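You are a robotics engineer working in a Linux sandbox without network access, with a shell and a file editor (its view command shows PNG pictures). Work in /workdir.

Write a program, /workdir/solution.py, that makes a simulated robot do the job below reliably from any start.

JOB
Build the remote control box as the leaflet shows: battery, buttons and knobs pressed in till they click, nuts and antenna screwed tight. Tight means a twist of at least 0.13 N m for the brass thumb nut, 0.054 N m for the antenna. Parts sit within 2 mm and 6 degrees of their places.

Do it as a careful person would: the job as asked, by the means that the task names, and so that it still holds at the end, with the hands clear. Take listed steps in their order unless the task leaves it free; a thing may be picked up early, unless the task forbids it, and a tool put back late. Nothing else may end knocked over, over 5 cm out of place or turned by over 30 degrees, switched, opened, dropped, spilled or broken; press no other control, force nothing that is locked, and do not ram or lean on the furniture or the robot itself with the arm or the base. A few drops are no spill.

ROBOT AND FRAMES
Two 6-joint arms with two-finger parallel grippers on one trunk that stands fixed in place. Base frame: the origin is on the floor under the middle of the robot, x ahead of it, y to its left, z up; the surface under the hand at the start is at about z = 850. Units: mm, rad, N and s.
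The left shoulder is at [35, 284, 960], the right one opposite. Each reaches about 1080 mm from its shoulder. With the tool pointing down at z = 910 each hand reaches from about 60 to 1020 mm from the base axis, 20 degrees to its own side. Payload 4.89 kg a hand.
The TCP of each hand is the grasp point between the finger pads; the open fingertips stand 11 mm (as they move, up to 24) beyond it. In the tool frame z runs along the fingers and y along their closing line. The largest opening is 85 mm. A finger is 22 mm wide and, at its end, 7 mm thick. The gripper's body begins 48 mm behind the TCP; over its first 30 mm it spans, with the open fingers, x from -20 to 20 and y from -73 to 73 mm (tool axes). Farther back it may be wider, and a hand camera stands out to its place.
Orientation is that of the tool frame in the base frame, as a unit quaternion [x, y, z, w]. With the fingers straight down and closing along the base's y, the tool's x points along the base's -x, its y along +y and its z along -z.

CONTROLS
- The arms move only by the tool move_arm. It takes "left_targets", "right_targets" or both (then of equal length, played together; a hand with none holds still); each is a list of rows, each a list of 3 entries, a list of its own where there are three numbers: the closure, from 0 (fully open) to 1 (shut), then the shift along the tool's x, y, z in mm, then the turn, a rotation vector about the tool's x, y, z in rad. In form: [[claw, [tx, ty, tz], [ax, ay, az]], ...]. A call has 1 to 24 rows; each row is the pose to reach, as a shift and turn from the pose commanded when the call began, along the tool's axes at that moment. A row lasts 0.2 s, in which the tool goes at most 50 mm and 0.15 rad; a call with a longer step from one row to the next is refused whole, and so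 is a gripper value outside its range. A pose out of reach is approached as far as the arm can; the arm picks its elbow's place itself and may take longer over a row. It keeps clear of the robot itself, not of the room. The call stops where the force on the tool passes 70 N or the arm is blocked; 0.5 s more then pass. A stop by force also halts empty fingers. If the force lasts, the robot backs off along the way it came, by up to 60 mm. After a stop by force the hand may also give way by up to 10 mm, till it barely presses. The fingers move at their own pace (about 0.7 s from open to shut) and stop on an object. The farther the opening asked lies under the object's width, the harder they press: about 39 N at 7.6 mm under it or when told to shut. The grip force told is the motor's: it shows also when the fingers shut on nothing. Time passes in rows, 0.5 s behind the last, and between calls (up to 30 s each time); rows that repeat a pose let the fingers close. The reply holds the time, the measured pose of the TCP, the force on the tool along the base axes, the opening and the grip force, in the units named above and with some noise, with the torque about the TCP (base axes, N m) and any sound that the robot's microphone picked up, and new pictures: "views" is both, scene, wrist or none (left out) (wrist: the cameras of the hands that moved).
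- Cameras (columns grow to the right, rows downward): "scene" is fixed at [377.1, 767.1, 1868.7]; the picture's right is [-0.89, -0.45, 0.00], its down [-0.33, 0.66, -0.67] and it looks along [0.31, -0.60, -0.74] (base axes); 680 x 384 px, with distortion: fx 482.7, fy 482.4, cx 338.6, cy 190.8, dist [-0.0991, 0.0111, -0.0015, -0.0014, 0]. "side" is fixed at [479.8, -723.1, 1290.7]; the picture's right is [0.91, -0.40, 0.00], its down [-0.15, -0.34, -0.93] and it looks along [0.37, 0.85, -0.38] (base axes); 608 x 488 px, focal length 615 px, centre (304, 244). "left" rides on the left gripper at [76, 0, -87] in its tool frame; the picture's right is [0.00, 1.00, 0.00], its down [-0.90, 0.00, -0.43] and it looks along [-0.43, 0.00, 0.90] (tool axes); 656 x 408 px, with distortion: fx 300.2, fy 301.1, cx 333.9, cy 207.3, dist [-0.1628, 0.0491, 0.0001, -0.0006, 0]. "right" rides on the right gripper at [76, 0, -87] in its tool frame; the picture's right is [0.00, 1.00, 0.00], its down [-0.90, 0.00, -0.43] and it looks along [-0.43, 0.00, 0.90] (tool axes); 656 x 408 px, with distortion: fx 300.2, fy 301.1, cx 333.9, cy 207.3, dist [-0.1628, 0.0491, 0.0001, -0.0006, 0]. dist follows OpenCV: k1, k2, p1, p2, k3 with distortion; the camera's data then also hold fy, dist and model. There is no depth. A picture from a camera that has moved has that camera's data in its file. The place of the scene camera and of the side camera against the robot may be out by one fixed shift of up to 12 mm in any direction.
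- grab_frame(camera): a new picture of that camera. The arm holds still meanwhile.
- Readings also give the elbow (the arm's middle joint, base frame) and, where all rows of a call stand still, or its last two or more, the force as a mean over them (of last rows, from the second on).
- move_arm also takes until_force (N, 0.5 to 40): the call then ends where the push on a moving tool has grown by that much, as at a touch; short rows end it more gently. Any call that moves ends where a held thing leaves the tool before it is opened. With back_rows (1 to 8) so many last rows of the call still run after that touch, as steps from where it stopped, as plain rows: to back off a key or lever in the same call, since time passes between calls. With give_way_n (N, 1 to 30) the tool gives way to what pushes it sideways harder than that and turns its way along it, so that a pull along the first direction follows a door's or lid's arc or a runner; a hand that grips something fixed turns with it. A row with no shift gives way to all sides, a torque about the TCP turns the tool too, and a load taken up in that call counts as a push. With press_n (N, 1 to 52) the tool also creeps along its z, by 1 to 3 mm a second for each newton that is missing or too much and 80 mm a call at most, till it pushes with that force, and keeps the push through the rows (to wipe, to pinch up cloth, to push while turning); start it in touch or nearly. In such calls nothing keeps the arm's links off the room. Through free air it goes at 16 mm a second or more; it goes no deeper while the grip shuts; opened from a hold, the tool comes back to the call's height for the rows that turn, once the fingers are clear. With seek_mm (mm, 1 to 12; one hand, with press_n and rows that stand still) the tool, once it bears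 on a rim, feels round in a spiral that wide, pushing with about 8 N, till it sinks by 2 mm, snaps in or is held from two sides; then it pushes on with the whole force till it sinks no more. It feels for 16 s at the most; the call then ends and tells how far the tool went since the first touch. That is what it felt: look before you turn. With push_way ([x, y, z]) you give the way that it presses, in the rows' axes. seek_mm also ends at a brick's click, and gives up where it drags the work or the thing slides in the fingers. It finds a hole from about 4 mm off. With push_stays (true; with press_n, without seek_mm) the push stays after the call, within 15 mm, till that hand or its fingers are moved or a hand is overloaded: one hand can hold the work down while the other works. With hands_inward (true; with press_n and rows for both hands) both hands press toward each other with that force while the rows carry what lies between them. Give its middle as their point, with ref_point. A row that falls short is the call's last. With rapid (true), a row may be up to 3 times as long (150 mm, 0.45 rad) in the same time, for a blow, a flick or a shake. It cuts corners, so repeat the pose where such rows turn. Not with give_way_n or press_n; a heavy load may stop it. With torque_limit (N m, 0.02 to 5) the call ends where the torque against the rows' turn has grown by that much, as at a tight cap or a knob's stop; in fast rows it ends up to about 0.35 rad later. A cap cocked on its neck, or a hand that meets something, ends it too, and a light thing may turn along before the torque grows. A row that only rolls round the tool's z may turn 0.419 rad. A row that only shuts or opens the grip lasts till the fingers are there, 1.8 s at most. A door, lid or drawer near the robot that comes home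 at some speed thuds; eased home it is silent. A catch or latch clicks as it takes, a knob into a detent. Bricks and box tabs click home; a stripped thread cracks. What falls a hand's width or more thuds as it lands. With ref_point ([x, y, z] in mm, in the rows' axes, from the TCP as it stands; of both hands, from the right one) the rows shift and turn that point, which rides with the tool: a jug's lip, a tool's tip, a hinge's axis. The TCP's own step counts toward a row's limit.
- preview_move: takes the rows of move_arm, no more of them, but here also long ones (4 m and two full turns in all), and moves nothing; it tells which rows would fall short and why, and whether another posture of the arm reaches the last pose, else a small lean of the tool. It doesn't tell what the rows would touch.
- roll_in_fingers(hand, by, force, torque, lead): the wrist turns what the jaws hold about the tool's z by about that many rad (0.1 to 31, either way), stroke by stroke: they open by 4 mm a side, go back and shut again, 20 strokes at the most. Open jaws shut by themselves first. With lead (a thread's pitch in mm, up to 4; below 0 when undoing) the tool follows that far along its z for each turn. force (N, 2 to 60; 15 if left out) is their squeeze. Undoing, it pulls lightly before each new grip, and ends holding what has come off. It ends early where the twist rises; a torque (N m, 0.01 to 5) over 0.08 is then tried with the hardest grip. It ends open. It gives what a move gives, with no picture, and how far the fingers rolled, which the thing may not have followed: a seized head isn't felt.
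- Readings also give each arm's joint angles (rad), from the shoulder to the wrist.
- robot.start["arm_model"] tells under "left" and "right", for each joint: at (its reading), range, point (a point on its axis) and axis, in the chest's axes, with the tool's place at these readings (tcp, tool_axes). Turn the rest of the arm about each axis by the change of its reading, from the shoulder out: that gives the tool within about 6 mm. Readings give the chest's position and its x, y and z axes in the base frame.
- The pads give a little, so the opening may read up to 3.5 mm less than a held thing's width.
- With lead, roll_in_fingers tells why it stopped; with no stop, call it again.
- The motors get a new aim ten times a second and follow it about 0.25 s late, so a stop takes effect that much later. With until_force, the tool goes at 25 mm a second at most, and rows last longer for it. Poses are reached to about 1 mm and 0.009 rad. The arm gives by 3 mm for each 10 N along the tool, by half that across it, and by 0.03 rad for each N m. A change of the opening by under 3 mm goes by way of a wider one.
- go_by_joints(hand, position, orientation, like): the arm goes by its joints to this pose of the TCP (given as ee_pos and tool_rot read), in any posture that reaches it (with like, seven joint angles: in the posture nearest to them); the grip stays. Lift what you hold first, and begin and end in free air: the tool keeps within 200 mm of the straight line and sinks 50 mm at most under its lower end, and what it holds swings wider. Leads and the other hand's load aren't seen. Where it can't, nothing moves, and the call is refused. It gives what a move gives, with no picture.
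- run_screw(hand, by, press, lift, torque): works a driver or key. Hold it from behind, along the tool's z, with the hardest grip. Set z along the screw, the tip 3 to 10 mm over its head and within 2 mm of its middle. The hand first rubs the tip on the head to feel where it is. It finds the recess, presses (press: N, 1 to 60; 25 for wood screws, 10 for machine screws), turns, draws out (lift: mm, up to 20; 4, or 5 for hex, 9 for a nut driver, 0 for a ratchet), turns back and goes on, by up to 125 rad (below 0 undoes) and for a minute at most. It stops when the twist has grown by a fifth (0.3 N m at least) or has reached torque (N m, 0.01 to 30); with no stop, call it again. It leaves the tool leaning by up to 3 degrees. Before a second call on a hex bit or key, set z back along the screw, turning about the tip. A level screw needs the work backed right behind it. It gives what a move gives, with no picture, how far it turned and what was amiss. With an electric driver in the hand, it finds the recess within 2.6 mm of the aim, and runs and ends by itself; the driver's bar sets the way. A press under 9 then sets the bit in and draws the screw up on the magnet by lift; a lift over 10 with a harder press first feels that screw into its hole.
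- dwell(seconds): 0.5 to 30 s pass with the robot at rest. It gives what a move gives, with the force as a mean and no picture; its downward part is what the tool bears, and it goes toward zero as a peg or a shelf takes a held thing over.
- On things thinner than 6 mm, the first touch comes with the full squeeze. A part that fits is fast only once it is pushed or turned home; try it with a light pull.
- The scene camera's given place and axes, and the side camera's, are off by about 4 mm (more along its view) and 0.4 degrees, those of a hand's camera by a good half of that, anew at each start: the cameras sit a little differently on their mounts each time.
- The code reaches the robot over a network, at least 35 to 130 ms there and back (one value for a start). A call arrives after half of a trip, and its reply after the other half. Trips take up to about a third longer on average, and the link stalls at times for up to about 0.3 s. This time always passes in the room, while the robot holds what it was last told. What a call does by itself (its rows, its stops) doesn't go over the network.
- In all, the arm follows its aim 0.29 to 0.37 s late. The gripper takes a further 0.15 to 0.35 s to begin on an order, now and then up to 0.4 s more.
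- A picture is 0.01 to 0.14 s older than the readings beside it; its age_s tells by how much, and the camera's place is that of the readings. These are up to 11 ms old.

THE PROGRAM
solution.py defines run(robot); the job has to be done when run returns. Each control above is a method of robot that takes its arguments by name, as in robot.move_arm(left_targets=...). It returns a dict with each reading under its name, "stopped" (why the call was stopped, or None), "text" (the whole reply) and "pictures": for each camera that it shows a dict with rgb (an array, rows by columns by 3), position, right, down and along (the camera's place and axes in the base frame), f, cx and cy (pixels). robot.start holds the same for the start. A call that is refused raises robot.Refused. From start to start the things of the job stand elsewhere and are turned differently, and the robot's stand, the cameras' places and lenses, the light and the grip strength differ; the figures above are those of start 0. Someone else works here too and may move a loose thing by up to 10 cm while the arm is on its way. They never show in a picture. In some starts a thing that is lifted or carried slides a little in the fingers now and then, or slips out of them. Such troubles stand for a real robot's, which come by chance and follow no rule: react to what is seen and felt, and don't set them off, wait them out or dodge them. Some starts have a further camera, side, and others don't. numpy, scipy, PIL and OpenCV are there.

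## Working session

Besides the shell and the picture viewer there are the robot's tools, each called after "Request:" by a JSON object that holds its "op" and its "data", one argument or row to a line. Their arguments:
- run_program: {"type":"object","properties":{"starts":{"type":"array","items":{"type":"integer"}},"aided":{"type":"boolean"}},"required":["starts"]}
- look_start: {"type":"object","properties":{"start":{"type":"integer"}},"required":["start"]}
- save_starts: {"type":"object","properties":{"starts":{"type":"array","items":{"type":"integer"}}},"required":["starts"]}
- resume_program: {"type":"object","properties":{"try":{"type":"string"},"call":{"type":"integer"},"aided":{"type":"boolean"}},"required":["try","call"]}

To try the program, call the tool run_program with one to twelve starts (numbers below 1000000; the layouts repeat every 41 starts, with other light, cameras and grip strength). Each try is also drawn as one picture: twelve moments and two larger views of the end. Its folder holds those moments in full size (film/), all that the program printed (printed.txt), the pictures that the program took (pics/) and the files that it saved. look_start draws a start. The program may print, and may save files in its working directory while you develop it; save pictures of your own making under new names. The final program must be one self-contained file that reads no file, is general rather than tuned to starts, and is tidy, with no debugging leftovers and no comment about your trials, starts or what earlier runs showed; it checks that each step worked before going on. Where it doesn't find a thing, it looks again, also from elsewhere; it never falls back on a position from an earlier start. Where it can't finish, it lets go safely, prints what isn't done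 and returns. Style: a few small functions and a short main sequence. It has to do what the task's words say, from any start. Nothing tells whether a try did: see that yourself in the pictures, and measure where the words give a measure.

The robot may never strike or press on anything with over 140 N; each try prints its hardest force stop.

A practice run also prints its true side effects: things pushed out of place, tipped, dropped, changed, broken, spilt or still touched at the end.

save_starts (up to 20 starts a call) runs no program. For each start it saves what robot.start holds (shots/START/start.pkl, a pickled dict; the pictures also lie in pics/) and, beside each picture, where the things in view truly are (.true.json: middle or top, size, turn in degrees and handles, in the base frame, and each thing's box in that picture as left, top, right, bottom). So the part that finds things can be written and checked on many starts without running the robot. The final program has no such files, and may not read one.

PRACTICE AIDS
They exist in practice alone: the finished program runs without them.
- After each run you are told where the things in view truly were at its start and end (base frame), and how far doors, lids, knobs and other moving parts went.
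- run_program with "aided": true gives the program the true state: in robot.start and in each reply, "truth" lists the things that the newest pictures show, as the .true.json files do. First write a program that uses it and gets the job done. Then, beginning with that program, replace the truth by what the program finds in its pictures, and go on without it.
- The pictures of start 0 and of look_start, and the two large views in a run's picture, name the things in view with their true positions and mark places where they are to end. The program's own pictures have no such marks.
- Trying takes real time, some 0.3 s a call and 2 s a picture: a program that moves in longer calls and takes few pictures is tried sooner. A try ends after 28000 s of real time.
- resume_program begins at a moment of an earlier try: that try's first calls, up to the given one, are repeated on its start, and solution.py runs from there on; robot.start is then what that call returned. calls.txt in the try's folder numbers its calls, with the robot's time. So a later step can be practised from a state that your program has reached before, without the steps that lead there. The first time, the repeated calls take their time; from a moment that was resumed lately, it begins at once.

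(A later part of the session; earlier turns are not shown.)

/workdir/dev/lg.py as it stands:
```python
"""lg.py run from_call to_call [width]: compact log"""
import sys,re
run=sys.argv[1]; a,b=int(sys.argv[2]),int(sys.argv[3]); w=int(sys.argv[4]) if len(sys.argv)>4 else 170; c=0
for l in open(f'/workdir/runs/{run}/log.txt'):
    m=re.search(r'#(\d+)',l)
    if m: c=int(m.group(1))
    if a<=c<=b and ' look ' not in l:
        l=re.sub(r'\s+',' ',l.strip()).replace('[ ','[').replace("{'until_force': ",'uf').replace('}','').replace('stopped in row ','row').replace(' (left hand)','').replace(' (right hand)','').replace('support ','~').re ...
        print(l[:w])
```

Request:
{"op": "run_program", "data": {
  "starts": [20,27,14,4,21,42,46,48,51,52,58,60],
  "aided": true
}}

```text
start 20: the program ran to its end; ended at 1811 s after 679 calls; force stops 0; side effects: none; picture: runs/020_start20/film.png
truly, at the start (base frame, mm): front panel middle [992.0, 288.0, 884.0], turned 152.0 degrees; nine-volt battery middle [725.0, -278.0, 859.0], turned -146.0 degrees; brass thumb nut middle [669.0, -267.0, 856.0], turned -26.0 degrees; brass thumb nut middle [707.0, 61.0, 865.0], turned 88.0 degrees; green push button middle [738.0, -79.0, 873.0], turned -117.0 degrees; yellow push button middle [611.0, -124.0, 864.0], turned -89.0 degrees; red push button middle [783.0, -52.0, 873.0], turned 136.0 degrees; blue push button middle [692.0, 7.0, 873.0], turned -172.0 degrees; encoder knob middle [578.0, -186.0, 858.0], turned 98.0 degrees; encoder knob middle [522.0, -121.0, 858.0], turned -157.0 degrees; encoder knob middle [780.0, -172.0, 858.0], turned 101.0 degrees; antenna middle [647.0, -103.0, 892.0], turned -135.0 degrees; control case middle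 [847.0, 100.0, 886.0], turned -135.0 degrees
truly, at the end (base frame, mm): front panel middle [847.0, 99.0, 916.0], turned -135.0 degrees; nine-volt battery middle [807.0, 70.0, 876.0], turned -135.0 degrees; brass thumb nut middle [937.0, 126.0, 914.0], turned -29.0 degrees; brass thumb nut middle [821.0, 10.0, 914.0], turned -166.0 degrees; green push button middle [895.0, 139.0, 902.0], turned -101.0 degrees; yellow push button middle [870.0, 113.0, 902.0], turned -29.0 degrees; red push button middle [869.0, 166.0, 902.0], turned -78.0 degrees; blue push button middle [843.0, 140.0, 902.0], turned -163.0 degrees; encoder knob middle [830.0, 81.0, 918.0], turned 144.0 degrees; encoder knob middle [815.0, 59.0, 919.0], turned -153.0 degrees; encoder knob middle [773.0, 72.0, 919.0], turned -64.0 degrees; antenna middle [852.0, 44.0, 943.0], turned -102.0 degrees; closet door middle [543.0, -919.0, 1015.0], turned to 0.0 degrees (shut 0.0, open 95.0)
truly, parts that move: closet door turns from 0 (shut) to 95 (open) degrees: 0 at the start, 0 to 0 on the way, 0 at the end; fourth-lowest-row fifth-from-left drawer slides from 0 (shut) to 118 (open) mm: 0 at the start, 0 to 0 on the way, 0 at the end; sweep button slides from 0 (shut) to 3 (open) mm: -0 at the start, -0 to -0 on the way, -0 at the end; fifth-lowest-row far-right drawer slides from 0 (shut) to 118 (open) mm: 4 at the start, 4 to 4 on the way, 4 at the end; fourth-lowest-row far-right drawer slides from 0 (shut) to 118 (open) mm: 0 at the start, 0 to 0 on the way, 0 at the end; motors drawer slides from 0 (shut) to 118 (open) mm: 0 at the start, 0 to 0 on the way, 0 at the end; third-lowest-row far-right drawer slides from 0 (shut) to 118 (open) mm: 0 at the start, 0 to 0 on the way, 0 at the end;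 second-lowest-row far-right drawer slides from 0 (shut) to 118 (open) mm: 0 at the start, 0 to 0 on the way, 0 at the end
trouble: a part slipped out of the right hand
trouble: the fingers did not get the battery
trouble: the battery did not click home
trouble: a part slipped out of the left hand
trouble: the knob did not click home
trouble: the knob did not click home
trouble: what looked like a knob is fast on the box
trouble: what looked like a knob is fast on the box
trouble: what looked like a knob is fast on the box
the box is built
clock 1810.8 cpu 414

start 27: the program ran to its end; ended at 971 s after 417 calls; force stops 0; side effects: none; picture: runs/020_start27/film.png
truly, at the start (base frame, mm): front panel middle [1031.0, 72.0, 884.0], turned -135.0 degrees; nine-volt battery middle [585.0, -325.0, 859.0], turned -95.0 degrees; brass thumb nut middle [764.0, -138.0, 865.0], turned -67.0 degrees; brass thumb nut middle [771.0, -406.0, 856.0], turned -86.0 degrees; green push button middle [791.0, -260.0, 873.0], turned 34.0 degrees; yellow push button middle [834.0, -392.0, 864.0], turned -163.0 degrees; red push button middle [828.0, -210.0, 873.0], turned -22.0 degrees; blue push button middle [665.0, -236.0, 873.0], turned -131.0 degrees; encoder knob middle [663.0, -386.0, 858.0], turned -16.0 degrees; encoder knob middle [765.0, -222.0, 867.0], turned 165.0 degrees; encoder knob middle [716.0, -324.0, 867.0], turned 7.0 degrees; antenna middle [682.0, -279.0, 892.0], turned -135.0 degrees
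truly, at the end (base frame, mm): front panel middle [880.0, -76.0, 916.0], turned -135.0 degrees; nine-volt battery middle [846.0, -99.0, 872.0], turned -135.0 degrees; brass thumb nut middle [854.0, -165.0, 914.0], turned 24.0 degrees; brass thumb nut middle [969.0, -49.0, 914.0], turned -89.0 degrees; green push button middle [928.0, -36.0, 902.0], turned 171.0 degrees; yellow push button middle [902.0, -61.0, 902.0], turned -133.0 degrees; red push button middle [901.0, -9.0, 902.0], turned -16.0 degrees; blue push button middle [875.0, -35.0, 902.0], turned -50.0 degrees; encoder knob middle [805.0, -103.0, 919.0], turned 10.0 degrees; encoder knob middle [848.0, -116.0, 919.0], turned 172.0 degrees; encoder knob middle [835.0, -74.0, 919.0], turned 59.0 degrees; antenna middle [885.0, -131.0, 943.0], turned -117.0 degrees
truly, parts that move: sweep button slides from 0 (shut) to 3 (open) mm: -0 at the start, -0 to -0 on the way, -0 at the end; fourth-lowest-row fifth-from-left drawer slides from 0 (shut) to 118 (open) mm: 0 at the start, 0 to 0 on the way, 0 at the end; fifth-lowest-row far-right drawer slides from 0 (shut) to 118 (open) mm: 4 at the start, 4 to 4 on the way, 4 at the end; fourth-lowest-row far-right drawer slides from 0 (shut) to 118 (open) mm: 0 at the start, 0 to 0 on the way, 0 at the end; motors drawer slides from 0 (shut) to 118 (open) mm: 0 at the start, 0 to 0 on the way, 0 at the end; third-lowest-row far-right drawer slides from 0 (shut) to 118 (open) mm: 0 at the start, 0 to 0 on the way, 0 at the end; bottom-row far-right drawer slides from 0 (shut) to 118 (open) mm: 0 at the start, 0 to 0 on the way, 0 at the end; second-lowest-row far-right drawer slides from 0 (shut) to 118 (open) mm: 0 at the start, 0 to 0 on the way, 0 at the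 end
trouble: the green button is not where it was
the box is built
clock 970.6 cpu 178

start 14: the program ran to its end; ended at 1915 s after 538 calls; force stops 0; side effects: none; picture: runs/020_start14/film.png
truly, at the start (base frame, mm): front panel middle [957.0, 236.0, 881.0], turned -55.0 degrees; nine-volt battery middle [550.0, -204.0, 859.0], turned 86.0 degrees; brass thumb nut middle [641.0, -112.0, 865.0], turned -86.0 degrees; brass thumb nut middle [690.0, -124.0, 865.0], turned 58.0 degrees; green push button middle [789.0, -308.0, 864.0], turned 176.0 degrees; yellow push button middle [692.0, -49.0, 873.0], turned -147.0 degrees; red push button middle [736.0, -344.0, 864.0], turned -26.0 degrees; blue push button middle [721.0, -89.0, 873.0], turned 118.0 degrees; encoder knob middle [982.0, 70.0, 867.0], turned -70.0 degrees; encoder knob middle [720.0, -162.0, 867.0], turned 71.0 degrees; encoder knob middle [630.0, -211.0, 858.0], turned 69.0 degrees; antenna middle [647.0, -173.0, 892.0], turned -135.0 degrees
truly, at the end (base frame, mm): front panel middle [846.0, 29.0, 916.0], turned -135.0 degrees; nine-volt battery middle [812.0, 7.0, 872.0], turned -135.0 degrees; brass thumb nut middle [935.0, 57.0, 914.0], turned -74.0 degrees; brass thumb nut middle [819.0, -60.0, 914.0], turned 123.0 degrees; green push button middle [894.0, 69.0, 902.0], turned -157.0 degrees; yellow push button middle [868.0, 43.0, 902.0], turned -104.0 degrees; red push button middle [867.0, 96.0, 902.0], turned 6.0 degrees; blue push button middle [842.0, 70.0, 902.0], turned 125.0 degrees; encoder knob middle [992.0, 81.0, 869.0], turned -52.0 degrees; encoder knob middle [814.0, -11.0, 919.0], turned 76.0 degrees; encoder knob middle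 [801.0, 31.0, 919.0], turned -108.0 degrees; antenna middle [645.0, -173.0, 892.0], turned -135.0 degrees; control case middle [846.0, 29.0, 886.0], turned -135.0 degrees; green project board middle [846.0, 30.0, 861.0], turned -135.0 degrees
truly, parts that move: sweep button slides from 0 (shut) to 3 (open) mm: -0 at the start, -0 to -0 on the way, -0 at the end; fourth-lowest-row far-right drawer slides from 0 (shut) to 118 (open) mm: 0 at the start, 0 to 0 on the way, 0 at the end; fifth-lowest-row far-right drawer slides from 0 (shut) to 118 (open) mm: 4 at the start, 4 to 4 on the way, 4 at the end; servo tester switch turns from -12 (shut) to 12 (open) degrees: -12 at the start, -12 to -12 on the way, -12 at the end; second-lowest-row far-right drawer slides from 0 (shut) to 118 (open) mm: 0 at the start, 0 to 0 on the way, 0 at the end; third-lowest-row far-right drawer slides from 0 (shut) to 118 (open) mm: 0 at the start, 0 to 0 on the way, 0 at the end; bottom-row far-right drawer slides from 0 (shut) to 118 (open) mm: 0 at the start, 0 to 0 on the way, 0 at the end
trouble: no knob is to be seen
clock 1914.7 cpu 872

start 4: the program ran to its end; ended at 959 s after 382 calls; force stops 0; side effects: none; picture: runs/020_start4/film.png
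truly, at the start (base frame, mm): front panel middle [928.0, 272.0, 882.0], turned -159.0 degrees; nine-volt battery middle [578.0, -86.0, 868.0], turned -131.0 degrees; brass thumb nut middle [718.0, -222.0, 856.0], turned 176.0 degrees; brass thumb nut middle [528.0, -193.0, 856.0], turned 67.0 degrees; green push button middle [570.0, -218.0, 864.0], turned 142.0 degrees; yellow push button middle [736.0, -87.0, 873.0], turned 93.0 degrees; red push button middle [632.0, -28.0, 873.0], turned -47.0 degrees; blue push button middle [495.0, -142.0, 864.0], turned -80.0 degrees; encoder knob middle [676.0, -229.0, 860.0], turned -148.0 degrees; encoder knob middle [714.0, -138.0, 867.0], turned 161.0 degrees; encoder knob middle [693.0, -289.0, 858.0], turned 83.0 degrees; antenna middle [612.0, -138.0, 892.0], turned -135.0 degrees
truly, at the end (base frame, mm): front panel middle [810.0, 64.0, 916.0], turned -135.0 degrees; nine-volt battery middle [776.0, 42.0, 872.0], turned -135.0 degrees; brass thumb nut middle [783.0, -25.0, 914.0], turned -102.0 degrees; brass thumb nut middle [899.0, 91.0, 914.0], turned 101.0 degrees; green push button middle [858.0, 103.0, 902.0], turned 158.0 degrees; yellow push button middle [833.0, 78.0, 902.0], turned 132.0 degrees; red push button middle [832.0, 130.0, 902.0], turned -33.0 degrees; blue push button middle [806.0, 105.0, 902.0], turned -75.0 degrees; encoder knob middle [736.0, 37.0, 919.0], turned -99.0 degrees; encoder knob middle [778.0, 24.0, 919.0], turned 106.0 degrees; encoder knob middle [765.0, 66.0, 919.0], turned 111.0 degrees; antenna middle [814.0, 8.0, 943.0], turned -162.0 degrees; closet door middle [508.0, -954.0, 1015.0], turned to 0.0 degrees (shut 0.0, open 95.0); door lever middle [699.0, -762.0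, 940.0], turned to -0.0 degrees (shut 0.0, open 40.0)
truly, parts that move: closet door turns from 0 (shut) to 95 (open) degrees: 0 at the start, 0 to 0 on the way, 0 at the end; fourth-lowest-row fifth-from-left drawer slides from 0 (shut) to 118 (open) mm: 0 at the start, 0 to 0 on the way, 0 at the end; sweep button slides from 0 (shut) to 3 (open) mm: -0 at the start, -0 to -0 on the way, -0 at the end; fifth-lowest-row far-right drawer slides from 0 (shut) to 118 (open) mm: 4 at the start, 4 to 4 on the way, 4 at the end; fourth-lowest-row far-right drawer slides from 0 (shut) to 118 (open) mm: 0 at the start, 0 to 0 on the way, 0 at the end; motors drawer slides from 0 (shut) to 118 (open) mm: 0 at the start, 0 to 0 on the way, 0 at the end; third-lowest-row far-right drawer slides from 0 (shut) to 118 (open) mm: 0 at the start, 0 to 0 on the way, 0 at the end; door lever turns from 0 (shut) to 40 (open) degrees: -0 at the start, -0 to -0 on the way, -0 at the end
the box is built
clock 959.0 cpu 177

start 21: the program ran to its end; ended at 1087 s after 426 calls; force stops 0; side effects: none; picture: runs/020_start21/film.png
truly, at the start (base frame, mm): front panel middle [778.0, 280.0, 884.0], turned -90.0 degrees; nine-volt battery middle [720.0, -202.0, 868.0], turned -86.0 degrees; brass thumb nut middle [878.0, -188.0, 858.0], turned -16.0 degrees; brass thumb nut middle [804.0, -284.0, 856.0], turned -127.0 degrees; green push button middle [845.0, -264.0, 863.0], turned 150.0 degrees; yellow push button middle [840.0, -65.0, 873.0], turned -90.0 degrees; red push button middle [792.0, -114.0, 873.0], turned 48.0 degrees; blue push button middle [838.0, -336.0, 864.0], turned 125.0 degrees; encoder knob middle [966.0, -193.0, 858.0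], turned -169.0 degrees; encoder knob middle [922.0, -170.0, 858.0], turned 168.0 degrees; encoder knob middle [714.0, -147.0, 867.0], turned -22.0 degrees; antenna middle [780.0, -215.0, 892.0], turned -90.0 degrees; control case middle [778.0, 70.0, 886.0], turned -90.0 degrees; green project board middle [778.0, 70.0, 861.0], turned -90.0 degrees
truly, at the end (base frame, mm): front panel middle [777.0, 68.0, 916.0], turned -90.0 degrees; nine-volt battery middle [770.0, 29.0, 872.0], turned -90.0 degrees; brass thumb nut middle [822.0, -13.0, 914.0], turned -74.0 degrees; brass thumb nut middle [822.0, 151.0, 914.0], turned -85.0 degrees; green push button middle [783.0, 130.0, 902.0], turned -111.0 degrees; yellow push button middle [783.0, 94.0, 902.0], turned -142.0 degrees; red push button middle [745.0, 130.0, 902.0], turned 77.0 degrees; blue push button middle [745.0, 94.0, 902.0], turned 157.0 degrees; encoder knob middle [744.0, -4.0, 919.0], turned 6.0 degrees; encoder knob middle [744.0, 38.0, 919.0], turned -19.0 degrees; encoder knob middle [783.0, 17.0, 919.0], turned -13.0 degrees; antenna middle [820.0, 32.0, 943.0], turned -41.0 degrees
truly, parts that move: fourth-lowest-row fifth-from-left drawer slides from 0 (shut) to 118 (open) mm: 0 at the start, 0 to 0 on the way, 0 at the end; sweep button slides from 0 (shut) to 3 (open) mm: -0 at the start, -0 to -0 on the way, -0 at the end; servo tester switch turns from -12 (shut) to 12 (open) degrees: -12 at the start, -12 to -12 on the way, -12 at the end; fifth-lowest-row far-right drawer slides from 0 (shut) to 118 (open) mm: 4 at the start, 4 to 4 on the way, 4 at the end; fourth-lowest-row far-right drawer slides from 0 (shut) to 118 (open) mm: 0 at the start, 0 to 0 on the way, 0 at the end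; motors drawer slides from 0 (shut) to 118 (open) mm: 0 at the start, 0 to 0 on the way, 0 at the end; third-lowest-row far-right drawer slides from 0 (shut) to 118 (open) mm: 0 at the start, 0 to 0 on the way, 0 at the end; second-lowest-row far-right drawer slides from 0 (shut) to 118 (open) mm: 0 at the start, 0 to 0 on the way, 0 at the end
trouble: a part slipped out of the right hand
the box is built
clock 1086.8 cpu 252

start 42: the program ran to its end; ended at 935 s after 383 calls; force stops 0; side effects: none; picture: runs/020_start42/film.png
truly, at the start (base frame, mm): front panel middle [919.0, 156.0, 884.0], turned -179.0 degrees; nine-volt battery middle [578.0, -138.0, 868.0], turned 83.0 degrees; brass thumb nut middle [635.0, -97.0, 865.0], turned -135.0 degrees; brass thumb nut middle [675.0, -112.0, 865.0], turned 105.0 degrees; green push button middle [578.0, -322.0, 864.0], turned 144.0 degrees; yellow push button middle [725.0, -180.0, 873.0], turned -135.0 degrees; red push button middle [629.0, -233.0, 873.0], turned -2.0 degrees; blue push button middle [653.0, -168.0, 873.0], turned 88.0 degrees; encoder knob middle [765.0, -374.0, 858.0], turned -109.0 degrees; encoder knob middle [653.0, -354.0, 858.0], turned 49.0 degrees; encoder knob middle [464.0, -268.0, 858.0], turned -129.0 degrees; antenna middle [576.0, -244.0, 892.0], turned -135.0 degrees; control case middle [776.0, -41.0, 886.0], turned -135.0 degrees; green project board middle [776.0, -41.0, 861.0], turned -135.0 degrees; fifth-lowest-row far-right drawer middle [924.0, -440.0, 1112.0], slid to 4.0 (shut 0.0, open 118.0); motors drawer middle [926.0, -443.0, 1157.0], slid to 0.0 (shut 0.0, open 118.0)
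truly, at the end (base frame, mm): front panel middle [775.0, -41.0, 916.0], turned -135.0 degrees; nine-volt battery middle [742.0, -64.0, 872.0], turned -135.0 degrees; brass thumb nut middle [865.0, -14.0, 914.0], turned -110.0 degrees; brass thumb nut middle [750.0, -130.0, 914.0], turned -144.0 degrees; green push button middle [823.0, -2.0, 902.0], turned -163.0 degrees; yellow push button middle [798.0, -27.0, 902.0], turned 177.0 degrees; red push button middle [796.0, 25.0, 902.0], turned 27.0 degrees; blue push button middle [771.0, 0.0, 902.0], turned 101.0 degrees; encoder knob middle [744.0, -82.0, 919.0], turned 93.0 degrees; encoder knob middle [731.0, -39.0, 919.0], turned 41.0 degrees; encoder knob middle [701.0, -69.0, 919.0], turned -114.0 degrees; antenna middle [780.0, -97.0, 943.0], turned 131.0 degrees
truly, parts that move: fifth-lowest-row far-right drawer slides from 0 (shut) to 118 (open) mm: 4 at the start, 4 to 4 on the way, 4 at the end; motors drawer slides from 0 (shut) to 118 (open) mm: 0 at the start, 0 to 0 on the way, 0 at the end; fourth-lowest-row sixth-from-left drawer slides from 0 (shut) to 118 (open) mm: 0 at the start, 0 to 0 on the way, 0 at the end; third-lowest-row centre-right drawer slides from 0 (shut) to 118 (open) mm: 0 at the start, 0 to 0 on the way, 0 at the end; sweep button slides from 0 (shut) to 3 (open) mm: -0 at the start, -0 to -0 on the way, -0 at the end; fourth-lowest-row far-right drawer slides from 0 (shut) to 118 (open) mm: 0 at the start, 0 to 0 on the way, 0 at the end; third-lowest-row far-right drawer slides from 0 (shut) to 118 (open) mm: 0 at the start, 0 to 0 on the way, 0 at the end; second-lowest-row far-right drawer slides from 0 (shut) to 118 (open) mm: 0 at the start, 0 to 0 on the way, 0 at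 the end
trouble: a part slipped out of the right hand
the box is built
clock 935.2 cpu 186

start 46: the program ran to its end; ended at 1903 s after 639 calls; force stops 0; side effects: none; picture: runs/020_start46/film.png
truly, at the start (base frame, mm): front panel middle [996.0, 179.0, 884.0], turned -135.0 degrees; nine-volt battery middle [622.0, -97.0, 868.0], turned 73.0 degrees; brass thumb nut middle [751.0, -327.0, 856.0], turned -130.0 degrees; brass thumb nut middle [689.0, -342.0, 856.0], turned 0.0 degrees; green push button middle [705.0, -165.0, 873.0], turned 89.0 degrees; yellow push button middle [778.0, -113.0, 873.0], turned -122.0 degrees; red push button middle [776.0, -262.0, 864.0], turned 62.0 degrees; blue push button middle [627.0, -312.0, 864.0], turned -52.0 degrees; encoder knob middle [544.0, -191.0, 858.0], turned -13.0 degrees; encoder knob middle [758.0, -214.0, 860.0], turned -136.0 degrees; encoder knob middle [627.0, -211.0, 858.0], turned -1.0 degrees; antenna middle [647.0, -173.0, 892.0], turned -135.0 degrees
truly, at the end (base frame, mm): front panel middle [845.0, 28.0, 916.0], turned -135.0 degrees; nine-volt battery middle [812.0, 6.0, 872.0], turned -134.0 degrees; brass thumb nut middle [819.0, -60.0, 914.0], turned -147.0 degrees; brass thumb nut middle [935.0, 56.0, 914.0], turned 20.0 degrees; green push button middle [893.0, 68.0, 902.0], turned 2.0 degrees; yellow push button middle [868.0, 42.0, 902.0], turned -129.0 degrees; red push button middle [866.0, 95.0, 902.0], turned 88.0 degrees; blue push button middle [840.0, 69.0, 902.0], turned -28.0 degrees; encoder knob middle [777.0, -18.0, 918.0], turned -139.0 degrees; encoder knob middle [818.0, 37.0, 918.0], turned -64.0 degrees; encoder knob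 middle [814.0, -13.0, 919.0], turned -165.0 degrees; antenna middle [646.0, -174.0, 892.0], turned -135.0 degrees; control case middle [846.0, 29.0, 886.0], turned -135.0 degrees; green project board middle [845.0, 29.0, 861.0], turned -135.0 degrees; remote control leaflet middle [988.0, -111.0, 983.0], turned -135.0 degrees
truly, parts that move: fourth-lowest-row fifth-from-left drawer slides from 0 (shut) to 118 (open) mm: 0 at the start, 0 to 0 on the way, 0 at the end; sweep button slides from 0 (shut) to 3 (open) mm: -0 at the start, -0 to -0 on the way, -0 at the end; fifth-lowest-row far-right drawer slides from 0 (shut) to 118 (open) mm: 4 at the start, 4 to 4 on the way, 4 at the end; fourth-lowest-row far-right drawer slides from 0 (shut) to 118 (open) mm: 0 at the start, 0 to 0 on the way, 0 at the end; motors drawer slides from 0 (shut) to 118 (open) mm: 0 at the start, 0 to 0 on the way, 0 at the end; second-lowest-row far-right drawer slides from 0 (shut) to 118 (open) mm: 0 at the start, 0 to 0 on the way, 0 at the end; fourth-lowest-row sixth-from-left drawer slides from 0 (shut) to 118 (open) mm: 0 at the start, 0 to 0 on the way, 0 at the end; bottom-row centre-left drawer slides from 0 (shut) to 118 (open) mm: 0 at the start, 0 to 0 on the way, 0 at the end
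trouble: the knob did not click home
trouble: the knob did not click home
trouble: the fingers met something on the way to the knob
trouble: the knob did not click home
trouble: no knob is to be seen
clock 1902.3 cpu 685

start 48: the program ran to its end; ended at 1201 s after 445 calls; force stops 0; side effects: none; picture: runs/020_start48/film.png
truly, at the start (base frame, mm): front panel middle [890.0, 72.0, 884.0], turned -135.0 degrees; nine-volt battery middle [546.0, -185.0, 868.0], turned -106.0 degrees; brass thumb nut middle [530.0, -349.0, 856.0], turned -48.0 degrees; brass thumb nut middle [723.0, -403.0, 856.0], turned 0.0 degrees; green push button middle [654.0, -249.0, 873.0], turned 74.0 degrees; yellow push button middle [641.0, -447.0, 864.0], turned -80.0 degrees; red push button middle [483.0, -245.0, 873.0], turned -141.0 degrees; blue push button middle [583.0, -322.0, 873.0], turned -135.0 degrees; encoder knob middle [611.0, -164.0, 867.0], turned -50.0 degrees; encoder knob middle [698.0, -223.0, 867.0], turned -36.0 degrees; encoder knob middle [467.0, -363.0, 858.0], turned -20.0 degrees; antenna middle [541.0, -279.0, 892.0], turned -135.0 degrees; motors drawer middle [891.0, -479.0, 1157.0], slid to 0.0 (shut 0.0, open 118.0); breadboard middle [899.0, -444.0, 1195.0], turned -141.0 degrees; fifth-lowest-row far-right drawer middle [888.0, -476.0, 1112.0], slid to 4.0 (shut 0.0, open 118.0); proto drawer middle [911.0, -457.0, 1200.0], slid to 0.0 (shut 0.0, open 118.0)
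truly, at the end (base frame, mm): front panel middle [741.0, -78.0, 916.0], turned -135.0 degrees; nine-volt battery middle [707.0, -100.0, 872.0], turned -135.0 degrees; brass thumb nut middle [830.0, -50.0, 914.0], turned -76.0 degrees; brass thumb nut middle [714.0, -166.0, 914.0], turned -97.0 degrees; green push button middle [789.0, -38.0, 902.0], turned 99.0 degrees; yellow push button middle [763.0, -63.0, 902.0], turned -51.0 degrees; red push button middle [762.0, -11.0, 902.0], turned -98.0 degrees; blue push button middle [737.0, -37.0, 902.0], turned -55.0 degrees; encoder knob middle [696.0, -75.0, 919.0], turned -48.0 degrees; encoder knob middle [709.0, -118.0, 919.0], turned -64.0 degrees; encoder knob middle [666.0, -105.0, 919.0], turned 2.0 degrees; antenna middle [745.0, -133.0, 943.0], turned -177.0 degrees
truly, parts that move: motors drawer slides from 0 (shut) to 118 (open) mm: 0 at the start, 0 to 0 on the way, 0 at the end; fifth-lowest-row far-right drawer slides from 0 (shut) to 118 (open) mm: 4 at the start, 4 to 4 on the way, 4 at the end; proto drawer slides from 0 (shut) to 118 (open) mm: 0 at the start, 0 to 0 on the way, 0 at the end; fourth-lowest-row fifth-from-left drawer slides from 0 (shut) to 118 (open) mm: 0 at the start, 0 to 0 on the way, 0 at the end; sweep button slides from 0 (shut) to 3 (open) mm: -0 at the start, -0 to -0 on the way, -0 at the end; third-lowest-row centre-right drawer slides from 0 (shut) to 118 (open) mm: 0 at the start, 0 to 0 on the way, 0 at the end; fourth-lowest-row far-right drawer slides from 0 (shut) to 118 (open) mm: 0 at the start, 0 to 0 on the way, 0 at the end; third-lowest-row far-right drawer slides from 0 (shut) to 118 (open) mm: 0 at the start, 0 to 0 on the way, 0 at the end
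trouble: a part slipped out of the right hand
trouble: a part slipped out of the right hand
the box is built
clock 1201.4 cpu 314

start 51: the program ran to its end; ended at 905 s after 377 calls; force stops 0; side effects: none; picture: runs/020_start51/film.png
truly, at the start (base frame, mm): front panel middle [669.0, 331.0, 883.0], turned 179.0 degrees; nine-volt battery middle [676.0, -65.0, 868.0], turned -35.0 degrees; brass thumb nut middle [896.0, -116.0, 856.0], turned 147.0 degrees; brass thumb nut middle [696.0, -293.0, 856.0], turned -142.0 degrees; green push button middle [770.0, -88.0, 873.0], turned 27.0 degrees; yellow push button middle [790.0, -15.0, 873.0], turned -90.0 degrees; red push button middle [812.0, -281.0, 864.0], turned -175.0 degrees; blue push button middle [809.0, -170.0, 873.0], turned -11.0 degrees; encoder knob middle [662.0, -9.0, 867.0], turned 117.0 degrees; encoder knob middle [728.0, -65.0, 867.0], turned -90.0 degrees; encoder knob middle [769.0, -227.0, 858.0], turned -176.0 degrees; antenna middle [730.0, -165.0, 892.0], turned -90.0 degrees; control case middle [728.0, 120.0, 886.0], turned -90.0 degrees; green project board middle [728.0, 120.0, 861.0], turned -90.0 degrees
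truly, at the end (base frame, mm): front panel middle [728.0, 118.0, 916.0], turned -90.0 degrees; nine-volt battery middle [721.0, 78.0, 872.0], turned -90.0 degrees; brass thumb nut middle [773.0, 36.0, 914.0], turned 43.0 degrees; brass thumb nut middle [773.0, 200.0, 914.0], turned 152.0 degrees; green push button middle [734.0, 180.0, 902.0], turned 47.0 degrees; yellow push button middle [734.0, 144.0, 902.0], turned -86.0 degrees; red push button middle [696.0, 180.0, 902.0], turned -148.0 degrees; blue push button middle [696.0, 144.0, 902.0], turned 43.0 degrees; encoder knob middle [734.0, 67.0, 919.0], turned -15.0 degrees; encoder knob middle [695.0, 88.0, 919.0], turned -79.0 degrees; encoder knob middle [695.0, 46.0, 919.0], turned 175.0 degrees; antenna middle [771.0, 82.0, 943.0], turned -60.0 degrees; servo angle dial middle [691.0, 588.0, 889.0], turned to -0.0 degrees (shut -90.0, open 90.0); servo tester switch middle [687.0, 544.0, 882.0], turned to -12.0 degrees (shut -12.0, open 12.0); sweep button middle [687.0, 508.0, 883.0], slid to -0.0 (shut 0.0, open 3.0)
truly, parts that move: fourth-lowest-row fifth-from-left drawer slides from 0 (shut) to 118 (open) mm: 0 at the start, 0 to 0 on the way, 0 at the end; third-lowest-row centre-right drawer slides from 0 (shut) to 118 (open) mm: 0 at the start, 0 to 0 on the way, 0 at the end; sweep button slides from 0 (shut) to 3 (open) mm: -0 at the start, -0 to -0 on the way, -0 at the end; servo tester switch turns from -12 (shut) to 12 (open) degrees: -12 at the start, -12 to -12 on the way, -12 at the end; servo angle dial turns from -90 (shut) to 90 (open) degrees: -0 at the start, -0 to -0 on the way, -0 at the end; fifth-lowest-row far-right drawer slides from 0 (shut) to 118 (open) mm: 4 at the start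, 4 to 4 on the way, 4 at the end; fourth-lowest-row far-right drawer slides from 0 (shut) to 118 (open) mm: 0 at the start, 0 to 0 on the way, 0 at the end; motors drawer slides from 0 (shut) to 118 (open) mm: 0 at the start, 0 to 0 on the way, 0 at the end
the box is built
clock 905.0 cpu 172

start 52: the program ran to its end; ended at 1062 s after 420 calls; force stops 0; side effects: none; picture: runs/020_start52/film.png
truly, at the start (base frame, mm): front panel middle [964.0, 33.0, 884.0], turned 110.0 degrees; nine-volt battery middle [519.0, -345.0, 859.0], turned -97.0 degrees; brass thumb nut middle [716.0, -411.0, 856.0], turned 32.0 degrees; brass thumb nut middle [644.0, -223.0, 865.0], turned -34.0 degrees; green push button middle [633.0, -454.0, 863.0], turned -44.0 degrees; yellow push button middle [742.0, -450.0, 864.0], turned -61.0 degrees; red push button middle [665.0, -187.0, 873.0], turned 36.0 degrees; blue push button middle [564.0, -405.0, 864.0], turned -30.0 degrees; encoder knob middle [728.0, -324.0, 867.0], turned 143.0 degrees; encoder knob middle [680.0, -346.0, 867.0], turned 81.0 degrees; encoder knob middle [714.0, -544.0, 858.0], turned 56.0 degrees; antenna middle [612.0, -350.0, 892.0], turned -135.0 degrees; control case middle [812.0, -147.0, 886.0], turned -135.0 degrees; green project board middle [812.0, -147.0, 861.0], turned -135.0 degrees; remote control leaflet middle [952.0, -293.0, 983.0], turned -135.0 degrees; fifth-lowest-row far-right drawer middle [959.0, -547.0, 1112.0], slid to 4.0 (shut 0.0, open 118.0)
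truly, at the end (base frame, mm): front panel middle [812.0, -147.0, 916.0], turned -135.0 degrees; nine-volt battery middle [778.0, -170.0, 872.0], turned -135.0 degrees; brass thumb nut middle [901.0, -120.0, 914.0], turned 76.0 degrees; brass thumb nut middle [786.0, -237.0, 914.0], turned -144.0 degrees; green push button middle [860.0, -108.0, 902.0], turned 88.0 degrees; yellow push button middle [834.0, -133.0, 902.0], turned -42.0 degrees; red push button middle [833.0, -81.0, 902.0], turned 82.0 degrees; blue push button middle [807.0, -106.0, 902.0], turned -12.0 degrees; encoder knob middle [780.0, -188.0, 919.0], turned 110.0 degrees; encoder knob middle [767.0, -145.0, 919.0], turned 97.0 degrees; encoder knob middle [737.0, -175.0, 919.0], turned 86.0 degrees; antenna middle [817.0, -203.0, 943.0], turned -113.0 degrees
truly, parts that move: fifth-lowest-row far-right drawer slides from 0 (shut) to 118 (open) mm: 4 at the start, 4 to 4 on the way, 4 at the end; sweep button slides from 0 (shut) to 3 (open) mm: -0 at the start, -0 to -0 on the way, -0 at the end; motors drawer slides from 0 (shut) to 118 (open) mm: 0 at the start, 0 to 0 on the way, 0 at the end; light switch turns from -26 (shut) to 26 (open) degrees: 26 at the start, 26 to 26 on the way, 26 at the end; servo tester switch turns from -12 (shut) to 12 (open) degrees: -12 at the start, -12 to -12 on the way, -12 at the end; fourth-lowest-row fifth-from-left drawer slides from 0 (shut) to 118 (open) mm: 0 at the start, 0 to 0 on the way, 0 at the end; second-lowest-row far-right drawer slides from 0 (shut) to 118 (open) mm: 0 at the start, 0 to 0 on the way, 0 at the end; bottom-row far-right drawer slides from 0 (shut) to 118 (open) mm: 0 at the start, 0 to 0 on the way, 0 at the end
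trouble: the antenna did not screw down
the box is built
clock 1062.3 cpu 234

start 58: the program ran to its end; ended at 878 s after 360 calls; force stops 0; side effects: none; picture: runs/020_start58/film.png
truly, at the start (base frame, mm): front panel middle [925.0, 108.0, 884.0], turned -135.0 degrees; nine-volt battery middle [470.0, -281.0, 859.0], turned -129.0 degrees; brass thumb nut middle [549.0, -192.0, 865.0], turned -78.0 degrees; brass thumb nut middle [536.0, -280.0, 856.0], turned 148.0 degrees; green push button middle [630.0, -182.0, 873.0], turned 1.0 degrees; yellow push button middle [725.0, -180.0, 873.0], turned -135.0 degrees; red push button middle [689.0, -216.0, 873.0], turned -135.0 degrees; blue push button middle [589.0, -341.0, 863.0], turned -56.0 degrees; encoder knob middle [656.0, -141.0, 867.0], turned -62.0 degrees; encoder knob middle [703.0, -347.0, 858.0], turned 46.0 degrees; encoder knob middle [597.0, -405.0, 858.0], turned 78.0 degrees; antenna middle [576.0, -244.0, 892.0], turned -135.0 degrees; control case middle [776.0, -41.0, 886.0], turned -135.0 degrees
truly, at the end (base frame, mm): front panel middle [776.0, -41.0, 916.0], turned -135.0 degrees; nine-volt battery middle [742.0, -64.0, 872.0], turned -135.0 degrees; brass thumb nut middle [749.0, -130.0, 914.0], turned -85.0 degrees; brass thumb nut middle [866.0, -14.0, 914.0], turned 173.0 degrees; green push button middle [824.0, -2.0, 902.0], turned 13.0 degrees; yellow push button middle [799.0, -27.0, 902.0], turned -12.0 degrees; red push button middle [798.0, 25.0, 902.0], turned -78.0 degrees; blue push button middle [772.0, 0.0, 902.0], turned -60.0 degrees; encoder knob middle [744.0, -81.0, 919.0], turned -62.0 degrees; encoder knob middle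 [732.0, -39.0, 919.0], turned -99.0 degrees; encoder knob middle [702.0, -68.0, 919.0], turned 109.0 degrees; antenna middle [781.0, -97.0, 943.0], turned -118.0 degrees
truly, parts that move: sweep button slides from 0 (shut) to 3 (open) mm: -0 at the start, -0 to -0 on the way, -0 at the end; fourth-lowest-row far-right drawer slides from 0 (shut) to 118 (open) mm: 0 at the start, 0 to 0 on the way, 0 at the end; fifth-lowest-row far-right drawer slides from 0 (shut) to 118 (open) mm: 4 at the start, 4 to 4 on the way, 4 at the end; motors drawer slides from 0 (shut) to 118 (open) mm: 0 at the start, 0 to 0 on the way, 0 at the end; bottom-row far-right drawer slides from 0 (shut) to 118 (open) mm: 0 at the start, 0 to 0 on the way, 0 at the end; second-lowest-row far-right drawer slides from 0 (shut) to 118 (open) mm: 0 at the start, 0 to 0 on the way, 0 at the end; third-lowest-row far-right drawer slides from 0 (shut) to 118 (open) mm: 0 at the start, 0 to 0 on the way, 0 at the end
the box is built
clock 877.7 cpu 183

start 60: the program ran to its end; ended at 1330 s after 489 calls; force stops 0; side effects: none; picture: runs/020_start60/film.png
truly, at the start (base frame, mm): front panel middle [943.0, 251.0, 884.0], turned -151.0 degrees; nine-volt battery middle [581.0, -252.0, 859.0], turned 136.0 degrees; brass thumb nut middle [687.0, -138.0, 865.0], turned -44.0 degrees; brass thumb nut middle [718.0, -44.0, 865.0], turned 74.0 degrees; green push button middle [630.0, -10.0, 873.0], turned -172.0 degrees; yellow push button middle [760.0, -74.0, 873.0], turned -135.0 degrees; red push button middle [697.0, -226.0, 863.0], turned -143.0 degrees; blue push button middle [578.0, -79.0, 873.0], turned -150.0 degrees; encoder knob middle [686.0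, -83.0, 867.0], turned 101.0 degrees; encoder knob middle [739.0, -225.0, 858.0], turned 31.0 degrees; encoder knob middle [535.0, -114.0, 858.0], turned -134.0 degrees; antenna middle [612.0, -138.0, 892.0], turned -135.0 degrees; relay middle [913.0, -304.0, 1110.0], turned -135.0 degrees; fifth-lowest-row far-right drawer middle [959.0, -334.0, 1112.0], slid to 4.0 (shut 0.0, open 118.0); fourth-lowest-row far-right drawer middle [962.0, -337.0, 1067.0], slid to 0.0 (shut 0.0, open 118.0); motors drawer middle [962.0, -337.0, 1157.0], slid to 0.0 (shut 0.0, open 118.0)
truly, at the end (base frame, mm): front panel middle [813.0, 65.0, 916.0], turned -135.0 degrees; nine-volt battery middle [779.0, 43.0, 873.0], turned -135.0 degrees; brass thumb nut middle [902.0, 92.0, 914.0], turned -27.0 degrees; brass thumb nut middle [786.0, -24.0, 914.0], turned -167.0 degrees; green push button middle [861.0, 105.0, 902.0], turned -157.0 degrees; yellow push button middle [835.0, 80.0, 902.0], turned 173.0 degrees; red push button middle [834.0, 132.0, 902.0], turned 142.0 degrees; blue push button middle [809.0, 106.0, 902.0], turned -72.0 degrees; encoder knob middle [781.0, 25.0, 919.0], turned 110.0 degrees; encoder knob middle [768.0, 68.0, 919.0], turned 55.0 degrees; encoder knob middle [738.0, 38.0, 919.0], turned 176.0 degrees; antenna middle [817.0, 10.0, 943.0], turned -157.0 degrees; closet door middle [508.0, -954.0, 1015.0], turned to 0.0 degrees (shut 0.0, open 95.0); door lever middle [699.0, -762.0, 940.0], turned to -0.0 degrees (shut 0.0, open 40.0)
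truly, parts that move: fifth-lowest-row far-right drawer slides from 0 (shut) to 118 (open) mm: 4 at the start, 4 to 4 on the way, 4 at the end; fourth-lowest-row far-right drawer slides from 0 (shut) to 118 (open) mm: 0 at the start, 0 to 0 on the way, 0 at the end; motors drawer slides from 0 (shut) to 118 (open) mm: 0 at the start, 0 to 0 on the way, 0 at the end; closet door turns from 0 (shut) to 95 (open) degrees: 0 at the start, 0 to 0 on the way, 0 at the end; sweep button slides from 0 (shut) to 3 (open) mm: -0 at the start, -0 to -0 on the way, -0 at the end; second-lowest-row far-right drawer slides from 0 (shut) to 118 (open) mm: 0 at the start, 0 to 0 on the way, 0 at the end; servo tester switch turns from -12 (shut) to 12 (open) degrees: -12 at the start, -12 to -12 on the way, -12 at the end; bottom-row far-right drawer slides from 0 (shut) to 118 (open) mm: 0 at the start, 0 to 0 on the way, 0 at the end
trouble: the nut did not screw down
the box is built
clock 1330.2 cpu 340
```

```bash
cd /workdir; for s in 20 46 14; do echo == $s; grep '!!\|^> install\|^< next_move\|^> drag' runs/020_start$s/log.txt | cut -c1-150; done
```

```text
== 20
> install #24 t59 battery (40, -7.8, 12)
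< next_move +0s cpu 0.4 right cost 15 direct True tilt 5/5 opening 40
!! trouble: a part slipped out of the right hand
> install #38 t120 battery (40, -7.8, 12)
< next_move +0s cpu 0.5 left cost 17 direct True tilt 0/0 opening 40
!! trouble: the fingers did not get the battery
> install #67 t197 battery (40, -7.8, 12)
< next_move +0s cpu 0.5 right cost 17 direct True tilt 5/5 opening 40
!! trouble: the battery did not click home
!! GIVING UP ('battery', (40, -7.8, 12))
> install #105 t309 panel (0, 0, 58)
< next_move +0s cpu 0.3 left cost 12 direct True tilt 14/14 opening 20
> install #132 t358 nut (82, 43, 58)
< next_move +0s cpu 4.7 right cost 41 direct True tilt 0/0 opening 34
> install #170 t473 nut (-82, 43, 58)
< next_move +0s cpu 6.4 left cost 98 direct True tilt 25/25 opening 34
> install #233 t656 yellow button (-26, 6, 38)
< next_move +0s cpu 0.6 left cost 15 direct True tilt 0/0 opening 42
!! trouble: a part slipped out of the left hand
> install #249 t700 yellow button (-26, 6, 38)
< next_move +0s cpu 4.5 left cost 31 direct False tilt 43/40 opening 42.0
< next_move +0s cpu 0.4 left cost 8 direct True tilt 0/0 opening 42
> install #313 t852 blue button (-26, -32, 38)
< next_move +0s cpu 0.4 left cost 8 direct True tilt 0/0 opening 42
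> install #337 t902 green button (-62, 6, 38)
< next_move +0s cpu 0.4 left cost 11 direct True tilt 0/0 opening 42
> install #361 t964 red button (-62, -32, 38)
< next_move +0s cpu 0.6 left cost 8 direct True tilt 0/0 opening 42
> install #386 t1027 knob (51, 6, 61)
< next_move +0s cpu 2.4 right cost 17 direct True tilt 15/15 opening 34
!! trouble: the knob did not click home
> install #415 t1096 knob (51, 6, 61)
< next_move +0s cpu 0.5 right cost 6 direct True tilt 5/5 opening 34
!! trouble: the knob did not click home
> install #456 t1190 knob (51, 6, 61)
< next_move +0s cpu 0.3 right cost 6 direct True tilt 5/5 opening 34
> install #490 t1273 knob (30, -32, 61)
< next_move +0s cpu 2.3 left cost 23 direct True tilt 0/0 opening 34
!! trouble: what looked like a knob is fast on the box
> install #515 t1362 knob (30, -32, 61)
< next_move +0s cpu 1.6 left cost 23 direct True tilt 0/0 opening 34
!! trouble: what looked like a knob is fast on the box
> install #546 t1453 knob (30, -32, 61)
< next_move +0s cpu 2.1 left cost 23 direct True tilt 0/0 opening 34
!! trouble: what looked like a knob is fast on the box
!! GIVING UP ('knob', (30, -32, 61))
> install #577 t1545 knob (72, -32, 61)
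< next_move +0s cpu 0.6 right cost 10 direct True tilt 0/0 opening 34
> install #611 t1635 antenna (36, 43, 60)
< next_move +0s cpu 9.4 left cost 87 direct True tilt 10/10 opening 29
!! the box is built
== 46
> install #25 t59 battery (40, -7.8, 12)
< next_move +0s cpu 0.4 right cost 7 direct True tilt 0/0 opening 40
> install #44 t129 panel (0, 0, 58)
< next_move +0s cpu 0.3 left cost 15 direct True tilt 18/18 opening 20
> install #72 t182 nut (82, 43, 58)
< next_move +0s cpu 4.2 right cost 35 direct True tilt 0/0 opening 34
> install #115 t309 nut (-82, 43, 58)
< next_move +0s cpu 5.9 left cost 110 direct True tilt 30/30 opening 34
> install #212 t553 yellow button (-26, 6, 38)
< next_move +0s cpu 0.6 right cost 12 direct True tilt 15/15 opening 42
> install #235 t611 blue button (-26, -32, 38)
< next_move +0s cpu 0.5 right cost 10 direct True tilt 10/10 opening 42
> install #257 t654 green button (-62, 6, 38)
< next_move +0s cpu 0.4 right cost 16 direct True tilt 20/20 opening 42
> install #279 t708 red button (-62, -32, 38)
< next_move +0s cpu 1.0 right cost 15 direct True tilt 15/15 opening 42
> install #301 t758 knob (51, 6, 61)
< next_move +0s cpu 0.7 right cost 5 direct True tilt 0/0 opening 34
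> install #320 t799 knob (30, -32, 61)
< next_move +0s cpu 0.4 right cost 4 direct True tilt 0/0 opening 34
!! trouble: the knob did not click home
> install #349 t861 knob (30, -32, 61)
< next_move +0s cpu 53.6 right cost 199 direct False tilt 35/33 opening 24.5
< next_move +0s cpu 12.1 right cost 42 direct False tilt 58/33 opening 34
< next_move +0s cpu 0.6 right cost 9 direct True tilt 0/0 opening 34
!! trouble: the knob did not click home
> install #429 t1086 knob (30, -32, 61)
< next_move +0s cpu 1.2 right cost 12 direct True tilt 0/0 opening 34
!! trouble: the fingers met something on the way to the knob
!! GIVING UP ('knob', (30, -32, 61))
> install #455 t1176 knob (72, -32, 61)
< next_move +0s cpu 1.9 right cost 12 direct True tilt 0/0 opening 34
!! trouble: the knob did not click home
> install #492 t1269 knob (72, -32, 61)
!! trouble: no knob is to be seen
> install #578 t1646 knob (72, -32, 61)
== 14
> install #25 t59 battery (40, -7.8, 12)
< next_move +0s cpu 0.4 right cost 7 direct True tilt 0/0 opening 40
> install #44 t129 panel (0, 0, 58)
< next_move +0s cpu 0.3 left cost 12 direct True tilt 9/16 opening 20
> install #72 t184 nut (82, 43, 58)
< next_move +0s cpu 4.7 right cost 35 direct True tilt 0/0 opening 34
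> install #110 t304 nut (-82, 43, 58)
< next_move +0s cpu 5.7 left cost 99 direct True tilt 30/30 opening 34
> install #174 t497 yellow button (-26, 6, 38)
< next_move +0s cpu 0.5 right cost 12 direct True tilt 15/15 opening 42
> install #197 t546 blue button (-26, -32, 38)
< next_move +0s cpu 0.4 right cost 10 direct True tilt 10/10 opening 42
> install #219 t586 green button (-62, 6, 38)
< next_move +0s cpu 0.6 right cost 14 direct True tilt 20/20 opening 42
> install #242 t629 red button (-62, -32, 38)
< next_move +0s cpu 0.4 right cost 16 direct True tilt 20/20 opening 42
> install #265 t674 knob (51, 6, 61)
< next_move +0s cpu 0.4 right cost 3 direct True tilt 0/0 opening 34
> install #283 t711 knob (30, -32, 61)
< next_move +0s cpu 1.9 right cost 12 direct True tilt 0/0 opening 34
> install #302 t753 knob (72, -32, 61)
< next_move +0s cpu 11.6 None
> drag_out #340 t936
< next_move +0s cpu 10.5 None
> drag_out #353 t1003
< next_move +0s cpu 11.6 None
> drag_out #362 t1046
< next_move +0s cpu 10.9 None
> drag_out #371 t1091
< next_move +0s cpu 6.5 None
> drag_out #380 t1134
< next_move +0s cpu 10.5 None
> drag_out #393 t1184
< next_move +0s cpu 13.7 None
> drag_out #406 t1256
!! trouble: no knob is to be seen
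> install #498 t1742 knob (72, -32, 61)
```

```bash
cd /workdir && python3 dev/lg.py 020_start46 318 352 200
```

```text
#318 t796 r 9r c1.00 uf16 p [46. 4.8 941.6] T0.1 Y-29 f [-1.3 0.5 10.9] tz 0.0 g19.9 43.0 heard: snap
#319 t798 r 1r c0.69 p [45.9 4.8 941.6] T0.0 Y-29 f [0.2 0.3 0.2] tz -0.01 g25.7 0.1
#320 t799 r 1r c0.69 p [45.3 6.4 961.9] T0.1 Y-29 f [0.4 0.5 0.3] tz -0.01 g25.7 0.2
< insert +10s cpu 1.1
> press_home #320 t799 knob (51, 6, 61)
< press_home +0s cpu 0.0
< install +41s cpu 8.4
> install #320 t799 knob (30, -32, 61)
> look_closely #320 t799
#321 t804 r 18r c0.69 p [365.8 -61.9 950.3] T0.2 Y65 f [0. 0.3 -0.3] tz 0.01 g25.7 0.0
#323 t808 r 14r c0.69 p [366.7 -61.2 950.1] T0.1 Y165 f [0. -0.2 -0.1] tz -0.03 g25.7 0.1
< look_closely +9s cpu 0.9 knob [367.1 -60.7 -0. ] T0 (err [-0.3 1. -0.1] tt0) up 1.00
> next_move #324 t808 (30, -32, 61)
< next_move +0s cpu 0.4 right cost 4 direct True T0/0 opening 34
> pick #324 t808
#325 t816 r 24r c0.60 p [366.6 -60.7 918. ] T0.1 Y-30 f [-0.1 -0.2 0. ] tz -0.01 g33.6 0.0
#326 t817 r 3r c0.60 p [367.8 -60.3 915.2] T0.0 Y-46 f [0. 0.1 -0.2] tz -0.01 g33.6 0.0
#327 t818 r 1r c0.60 p [367.8 -60.3 915.2] T0.0 Y-46 f [0.2 0.3 0.7] tz 0.02 g33.6 0.1
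~pick knob [367. -60.9 -0. ] T0 (err [-0.3 1.2 -0.1] tt0) 0.74
#329 t820 r 6r c0.60 uf6 p [367.1 -61.5 888.5] T0.0 Y-46 f [0.7 0. 0.6] tz 0.0 g33.6 0.0
#330 t822 r 3r c0.60 uf6 p [366.9 -61.2 880. ] T0.0 Y-46 f [-0.5 0.5 -0.7] tz -0.02 g33.6 0.1
#331 t823 r 1r c1.00 p [366.9 -61.2 880. ] T0.0 Y-46 f [-0.6 -0.4 0. ] tz 0.01 g19.8 42.5
< pick +15s cpu 0.9
#332 t825 r 1r c1.00 p [366.9 -61.4 894.6] T0.0 Y-46 f [0.2 0.4 0.6] tz 0.02 g19.8 42.7
#333 t830 r 20r c1.00 p [28.4 -30.4 959.6] T0.3 Y-35 f [0.6 -0.3 -0.4] tz -0.01 g19.8 43.0
> insert #333 t830 (30, -32, 61)
> line_up #333 t830 (30, -32, 61)
~line_up knob [28.4 -31.4 79.6] T0 (err [-0.7 0.6 -0.5] tt0) 0.55
~line_up closed case [-0.1 -0. 0.6] T0 0.43
< line_up +0s cpu 1.0 move [0.28 -0.97 -19.2 ] box [844.73 28.91 850. ] held at [-0.1 0. 30. ]
#335 t832 r 1r c1.00 p [29.7 -30.1 956. ] T0.3 Y-35 f [0.1 -1. 0.1] tz -0.03 g19.8 42.5
#336 t834 r 6r c1.00 uf8 p [30.6 -30.5 950.8] T0.3 Y-35 f [0.5 1.5 5.6] tz -0.01 g19.8 42.8
#337 t836 r 9r c1.00 uf16 p [30.6 -30.8 950.9] T0.3 Y-35 f [-0.4 -0.1 0.4] tz 0.02 g19.8 43.1 row9: TOUCH
#338 t838 r 1r c0.69 p [31.6 -30.6 950.8] T0.5 Y-35 f [1.1 -1.5 1.5] tz 0.02 g27.0 0.9
#339 t839 r 1r c0.69 p [32.1 -32.1 971.2] T0.3 Y-35 f [0.6 0.9 0.7] tz 0.02 g26.6 0.1
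< insert +9s cpu 1.1
> press_home #339 t839 knob (30, -32, 61)
#340 t841 r 1r c1.00 p [32. -31.7 972.5] T0.3 Y-35 f [0.8 -0.5 -0.6] tz 0.02 g0.0 34.9
#341 t842 r 2r c1.00 p [31.3 -32.5 969.3] T0.3 Y-35 f [0.3 0.8 0. ] tz -0.03 g0.0 34.3
#342 t846 r 15r c1.00 uf15 p [29.1 -32.5 950.1] T0.6 Y-35 f [-0.2 -0.3 3.1] tz -0.02 g0.0 34.9 row15: TOUCH
#343 t847 r 1r c1.00 p [28.8 -32. 968.6] T0.2 Y-35 f [0. -0.4 0.1] tz -0.01 g0.0 35.0
#344 t851 r 17r c1.00 uf25 p [29.5 -32.7 949.5] T0.5 Y-35 f [0.5 -1.5 23.4] tz 0.0 g0.0 33.1
#345 t852 r 1r c1.00 p [31.5 -32.4 969.6] T0.1 Y-35 f [-0.5 -0.1 1. ] tz 0.02 g0.0 34.9
#346 t857 r 21r c1.00 uf40 p [29.6 -31.8 949.2] T0.7 Y-35 f [-2.2 -0.2 37.5] tz -0.01 g0.0 33.2
#347 t858 r 1r c1.00 p [31.3 -31.9 967.2] T0.1 Y-35 f [-0.2 1. -0.1] tz -0.01 g0.0 34.9
!! trouble: the knob did not click home
> recover #347 t858
#348 t860 r 1r c0.93 p [31.2 -32.3 967.9] T0.1 Y-35 f [0.5 0.1 0.3] tz -0.03 g5.9 0.1
#349 t861 r 2r c0.93 p [40.8 -34.9 1016.1] T0.1 Y-35 f [-0.5 0.4 0.3] tz -0.03 g5.9 0.0
< recover +3s cpu 0.0
> install #349 t861 knob (30, -32, 61)
> measure_box #349 t861 (-45, 45)
#350 t865 r 15r c0.93 p [21.5 -5.1 1007.2] T9.9 Y75 f [-0.4 0.8 0.1] tz 0.01 g5.9 0.0
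#352 t869 r 12r c0.93 p [21.3 -5.9 1007.2] T9.9 Y164 f [0.2 -0.3 1. ] tz 0.02 g5.9 0.1
```

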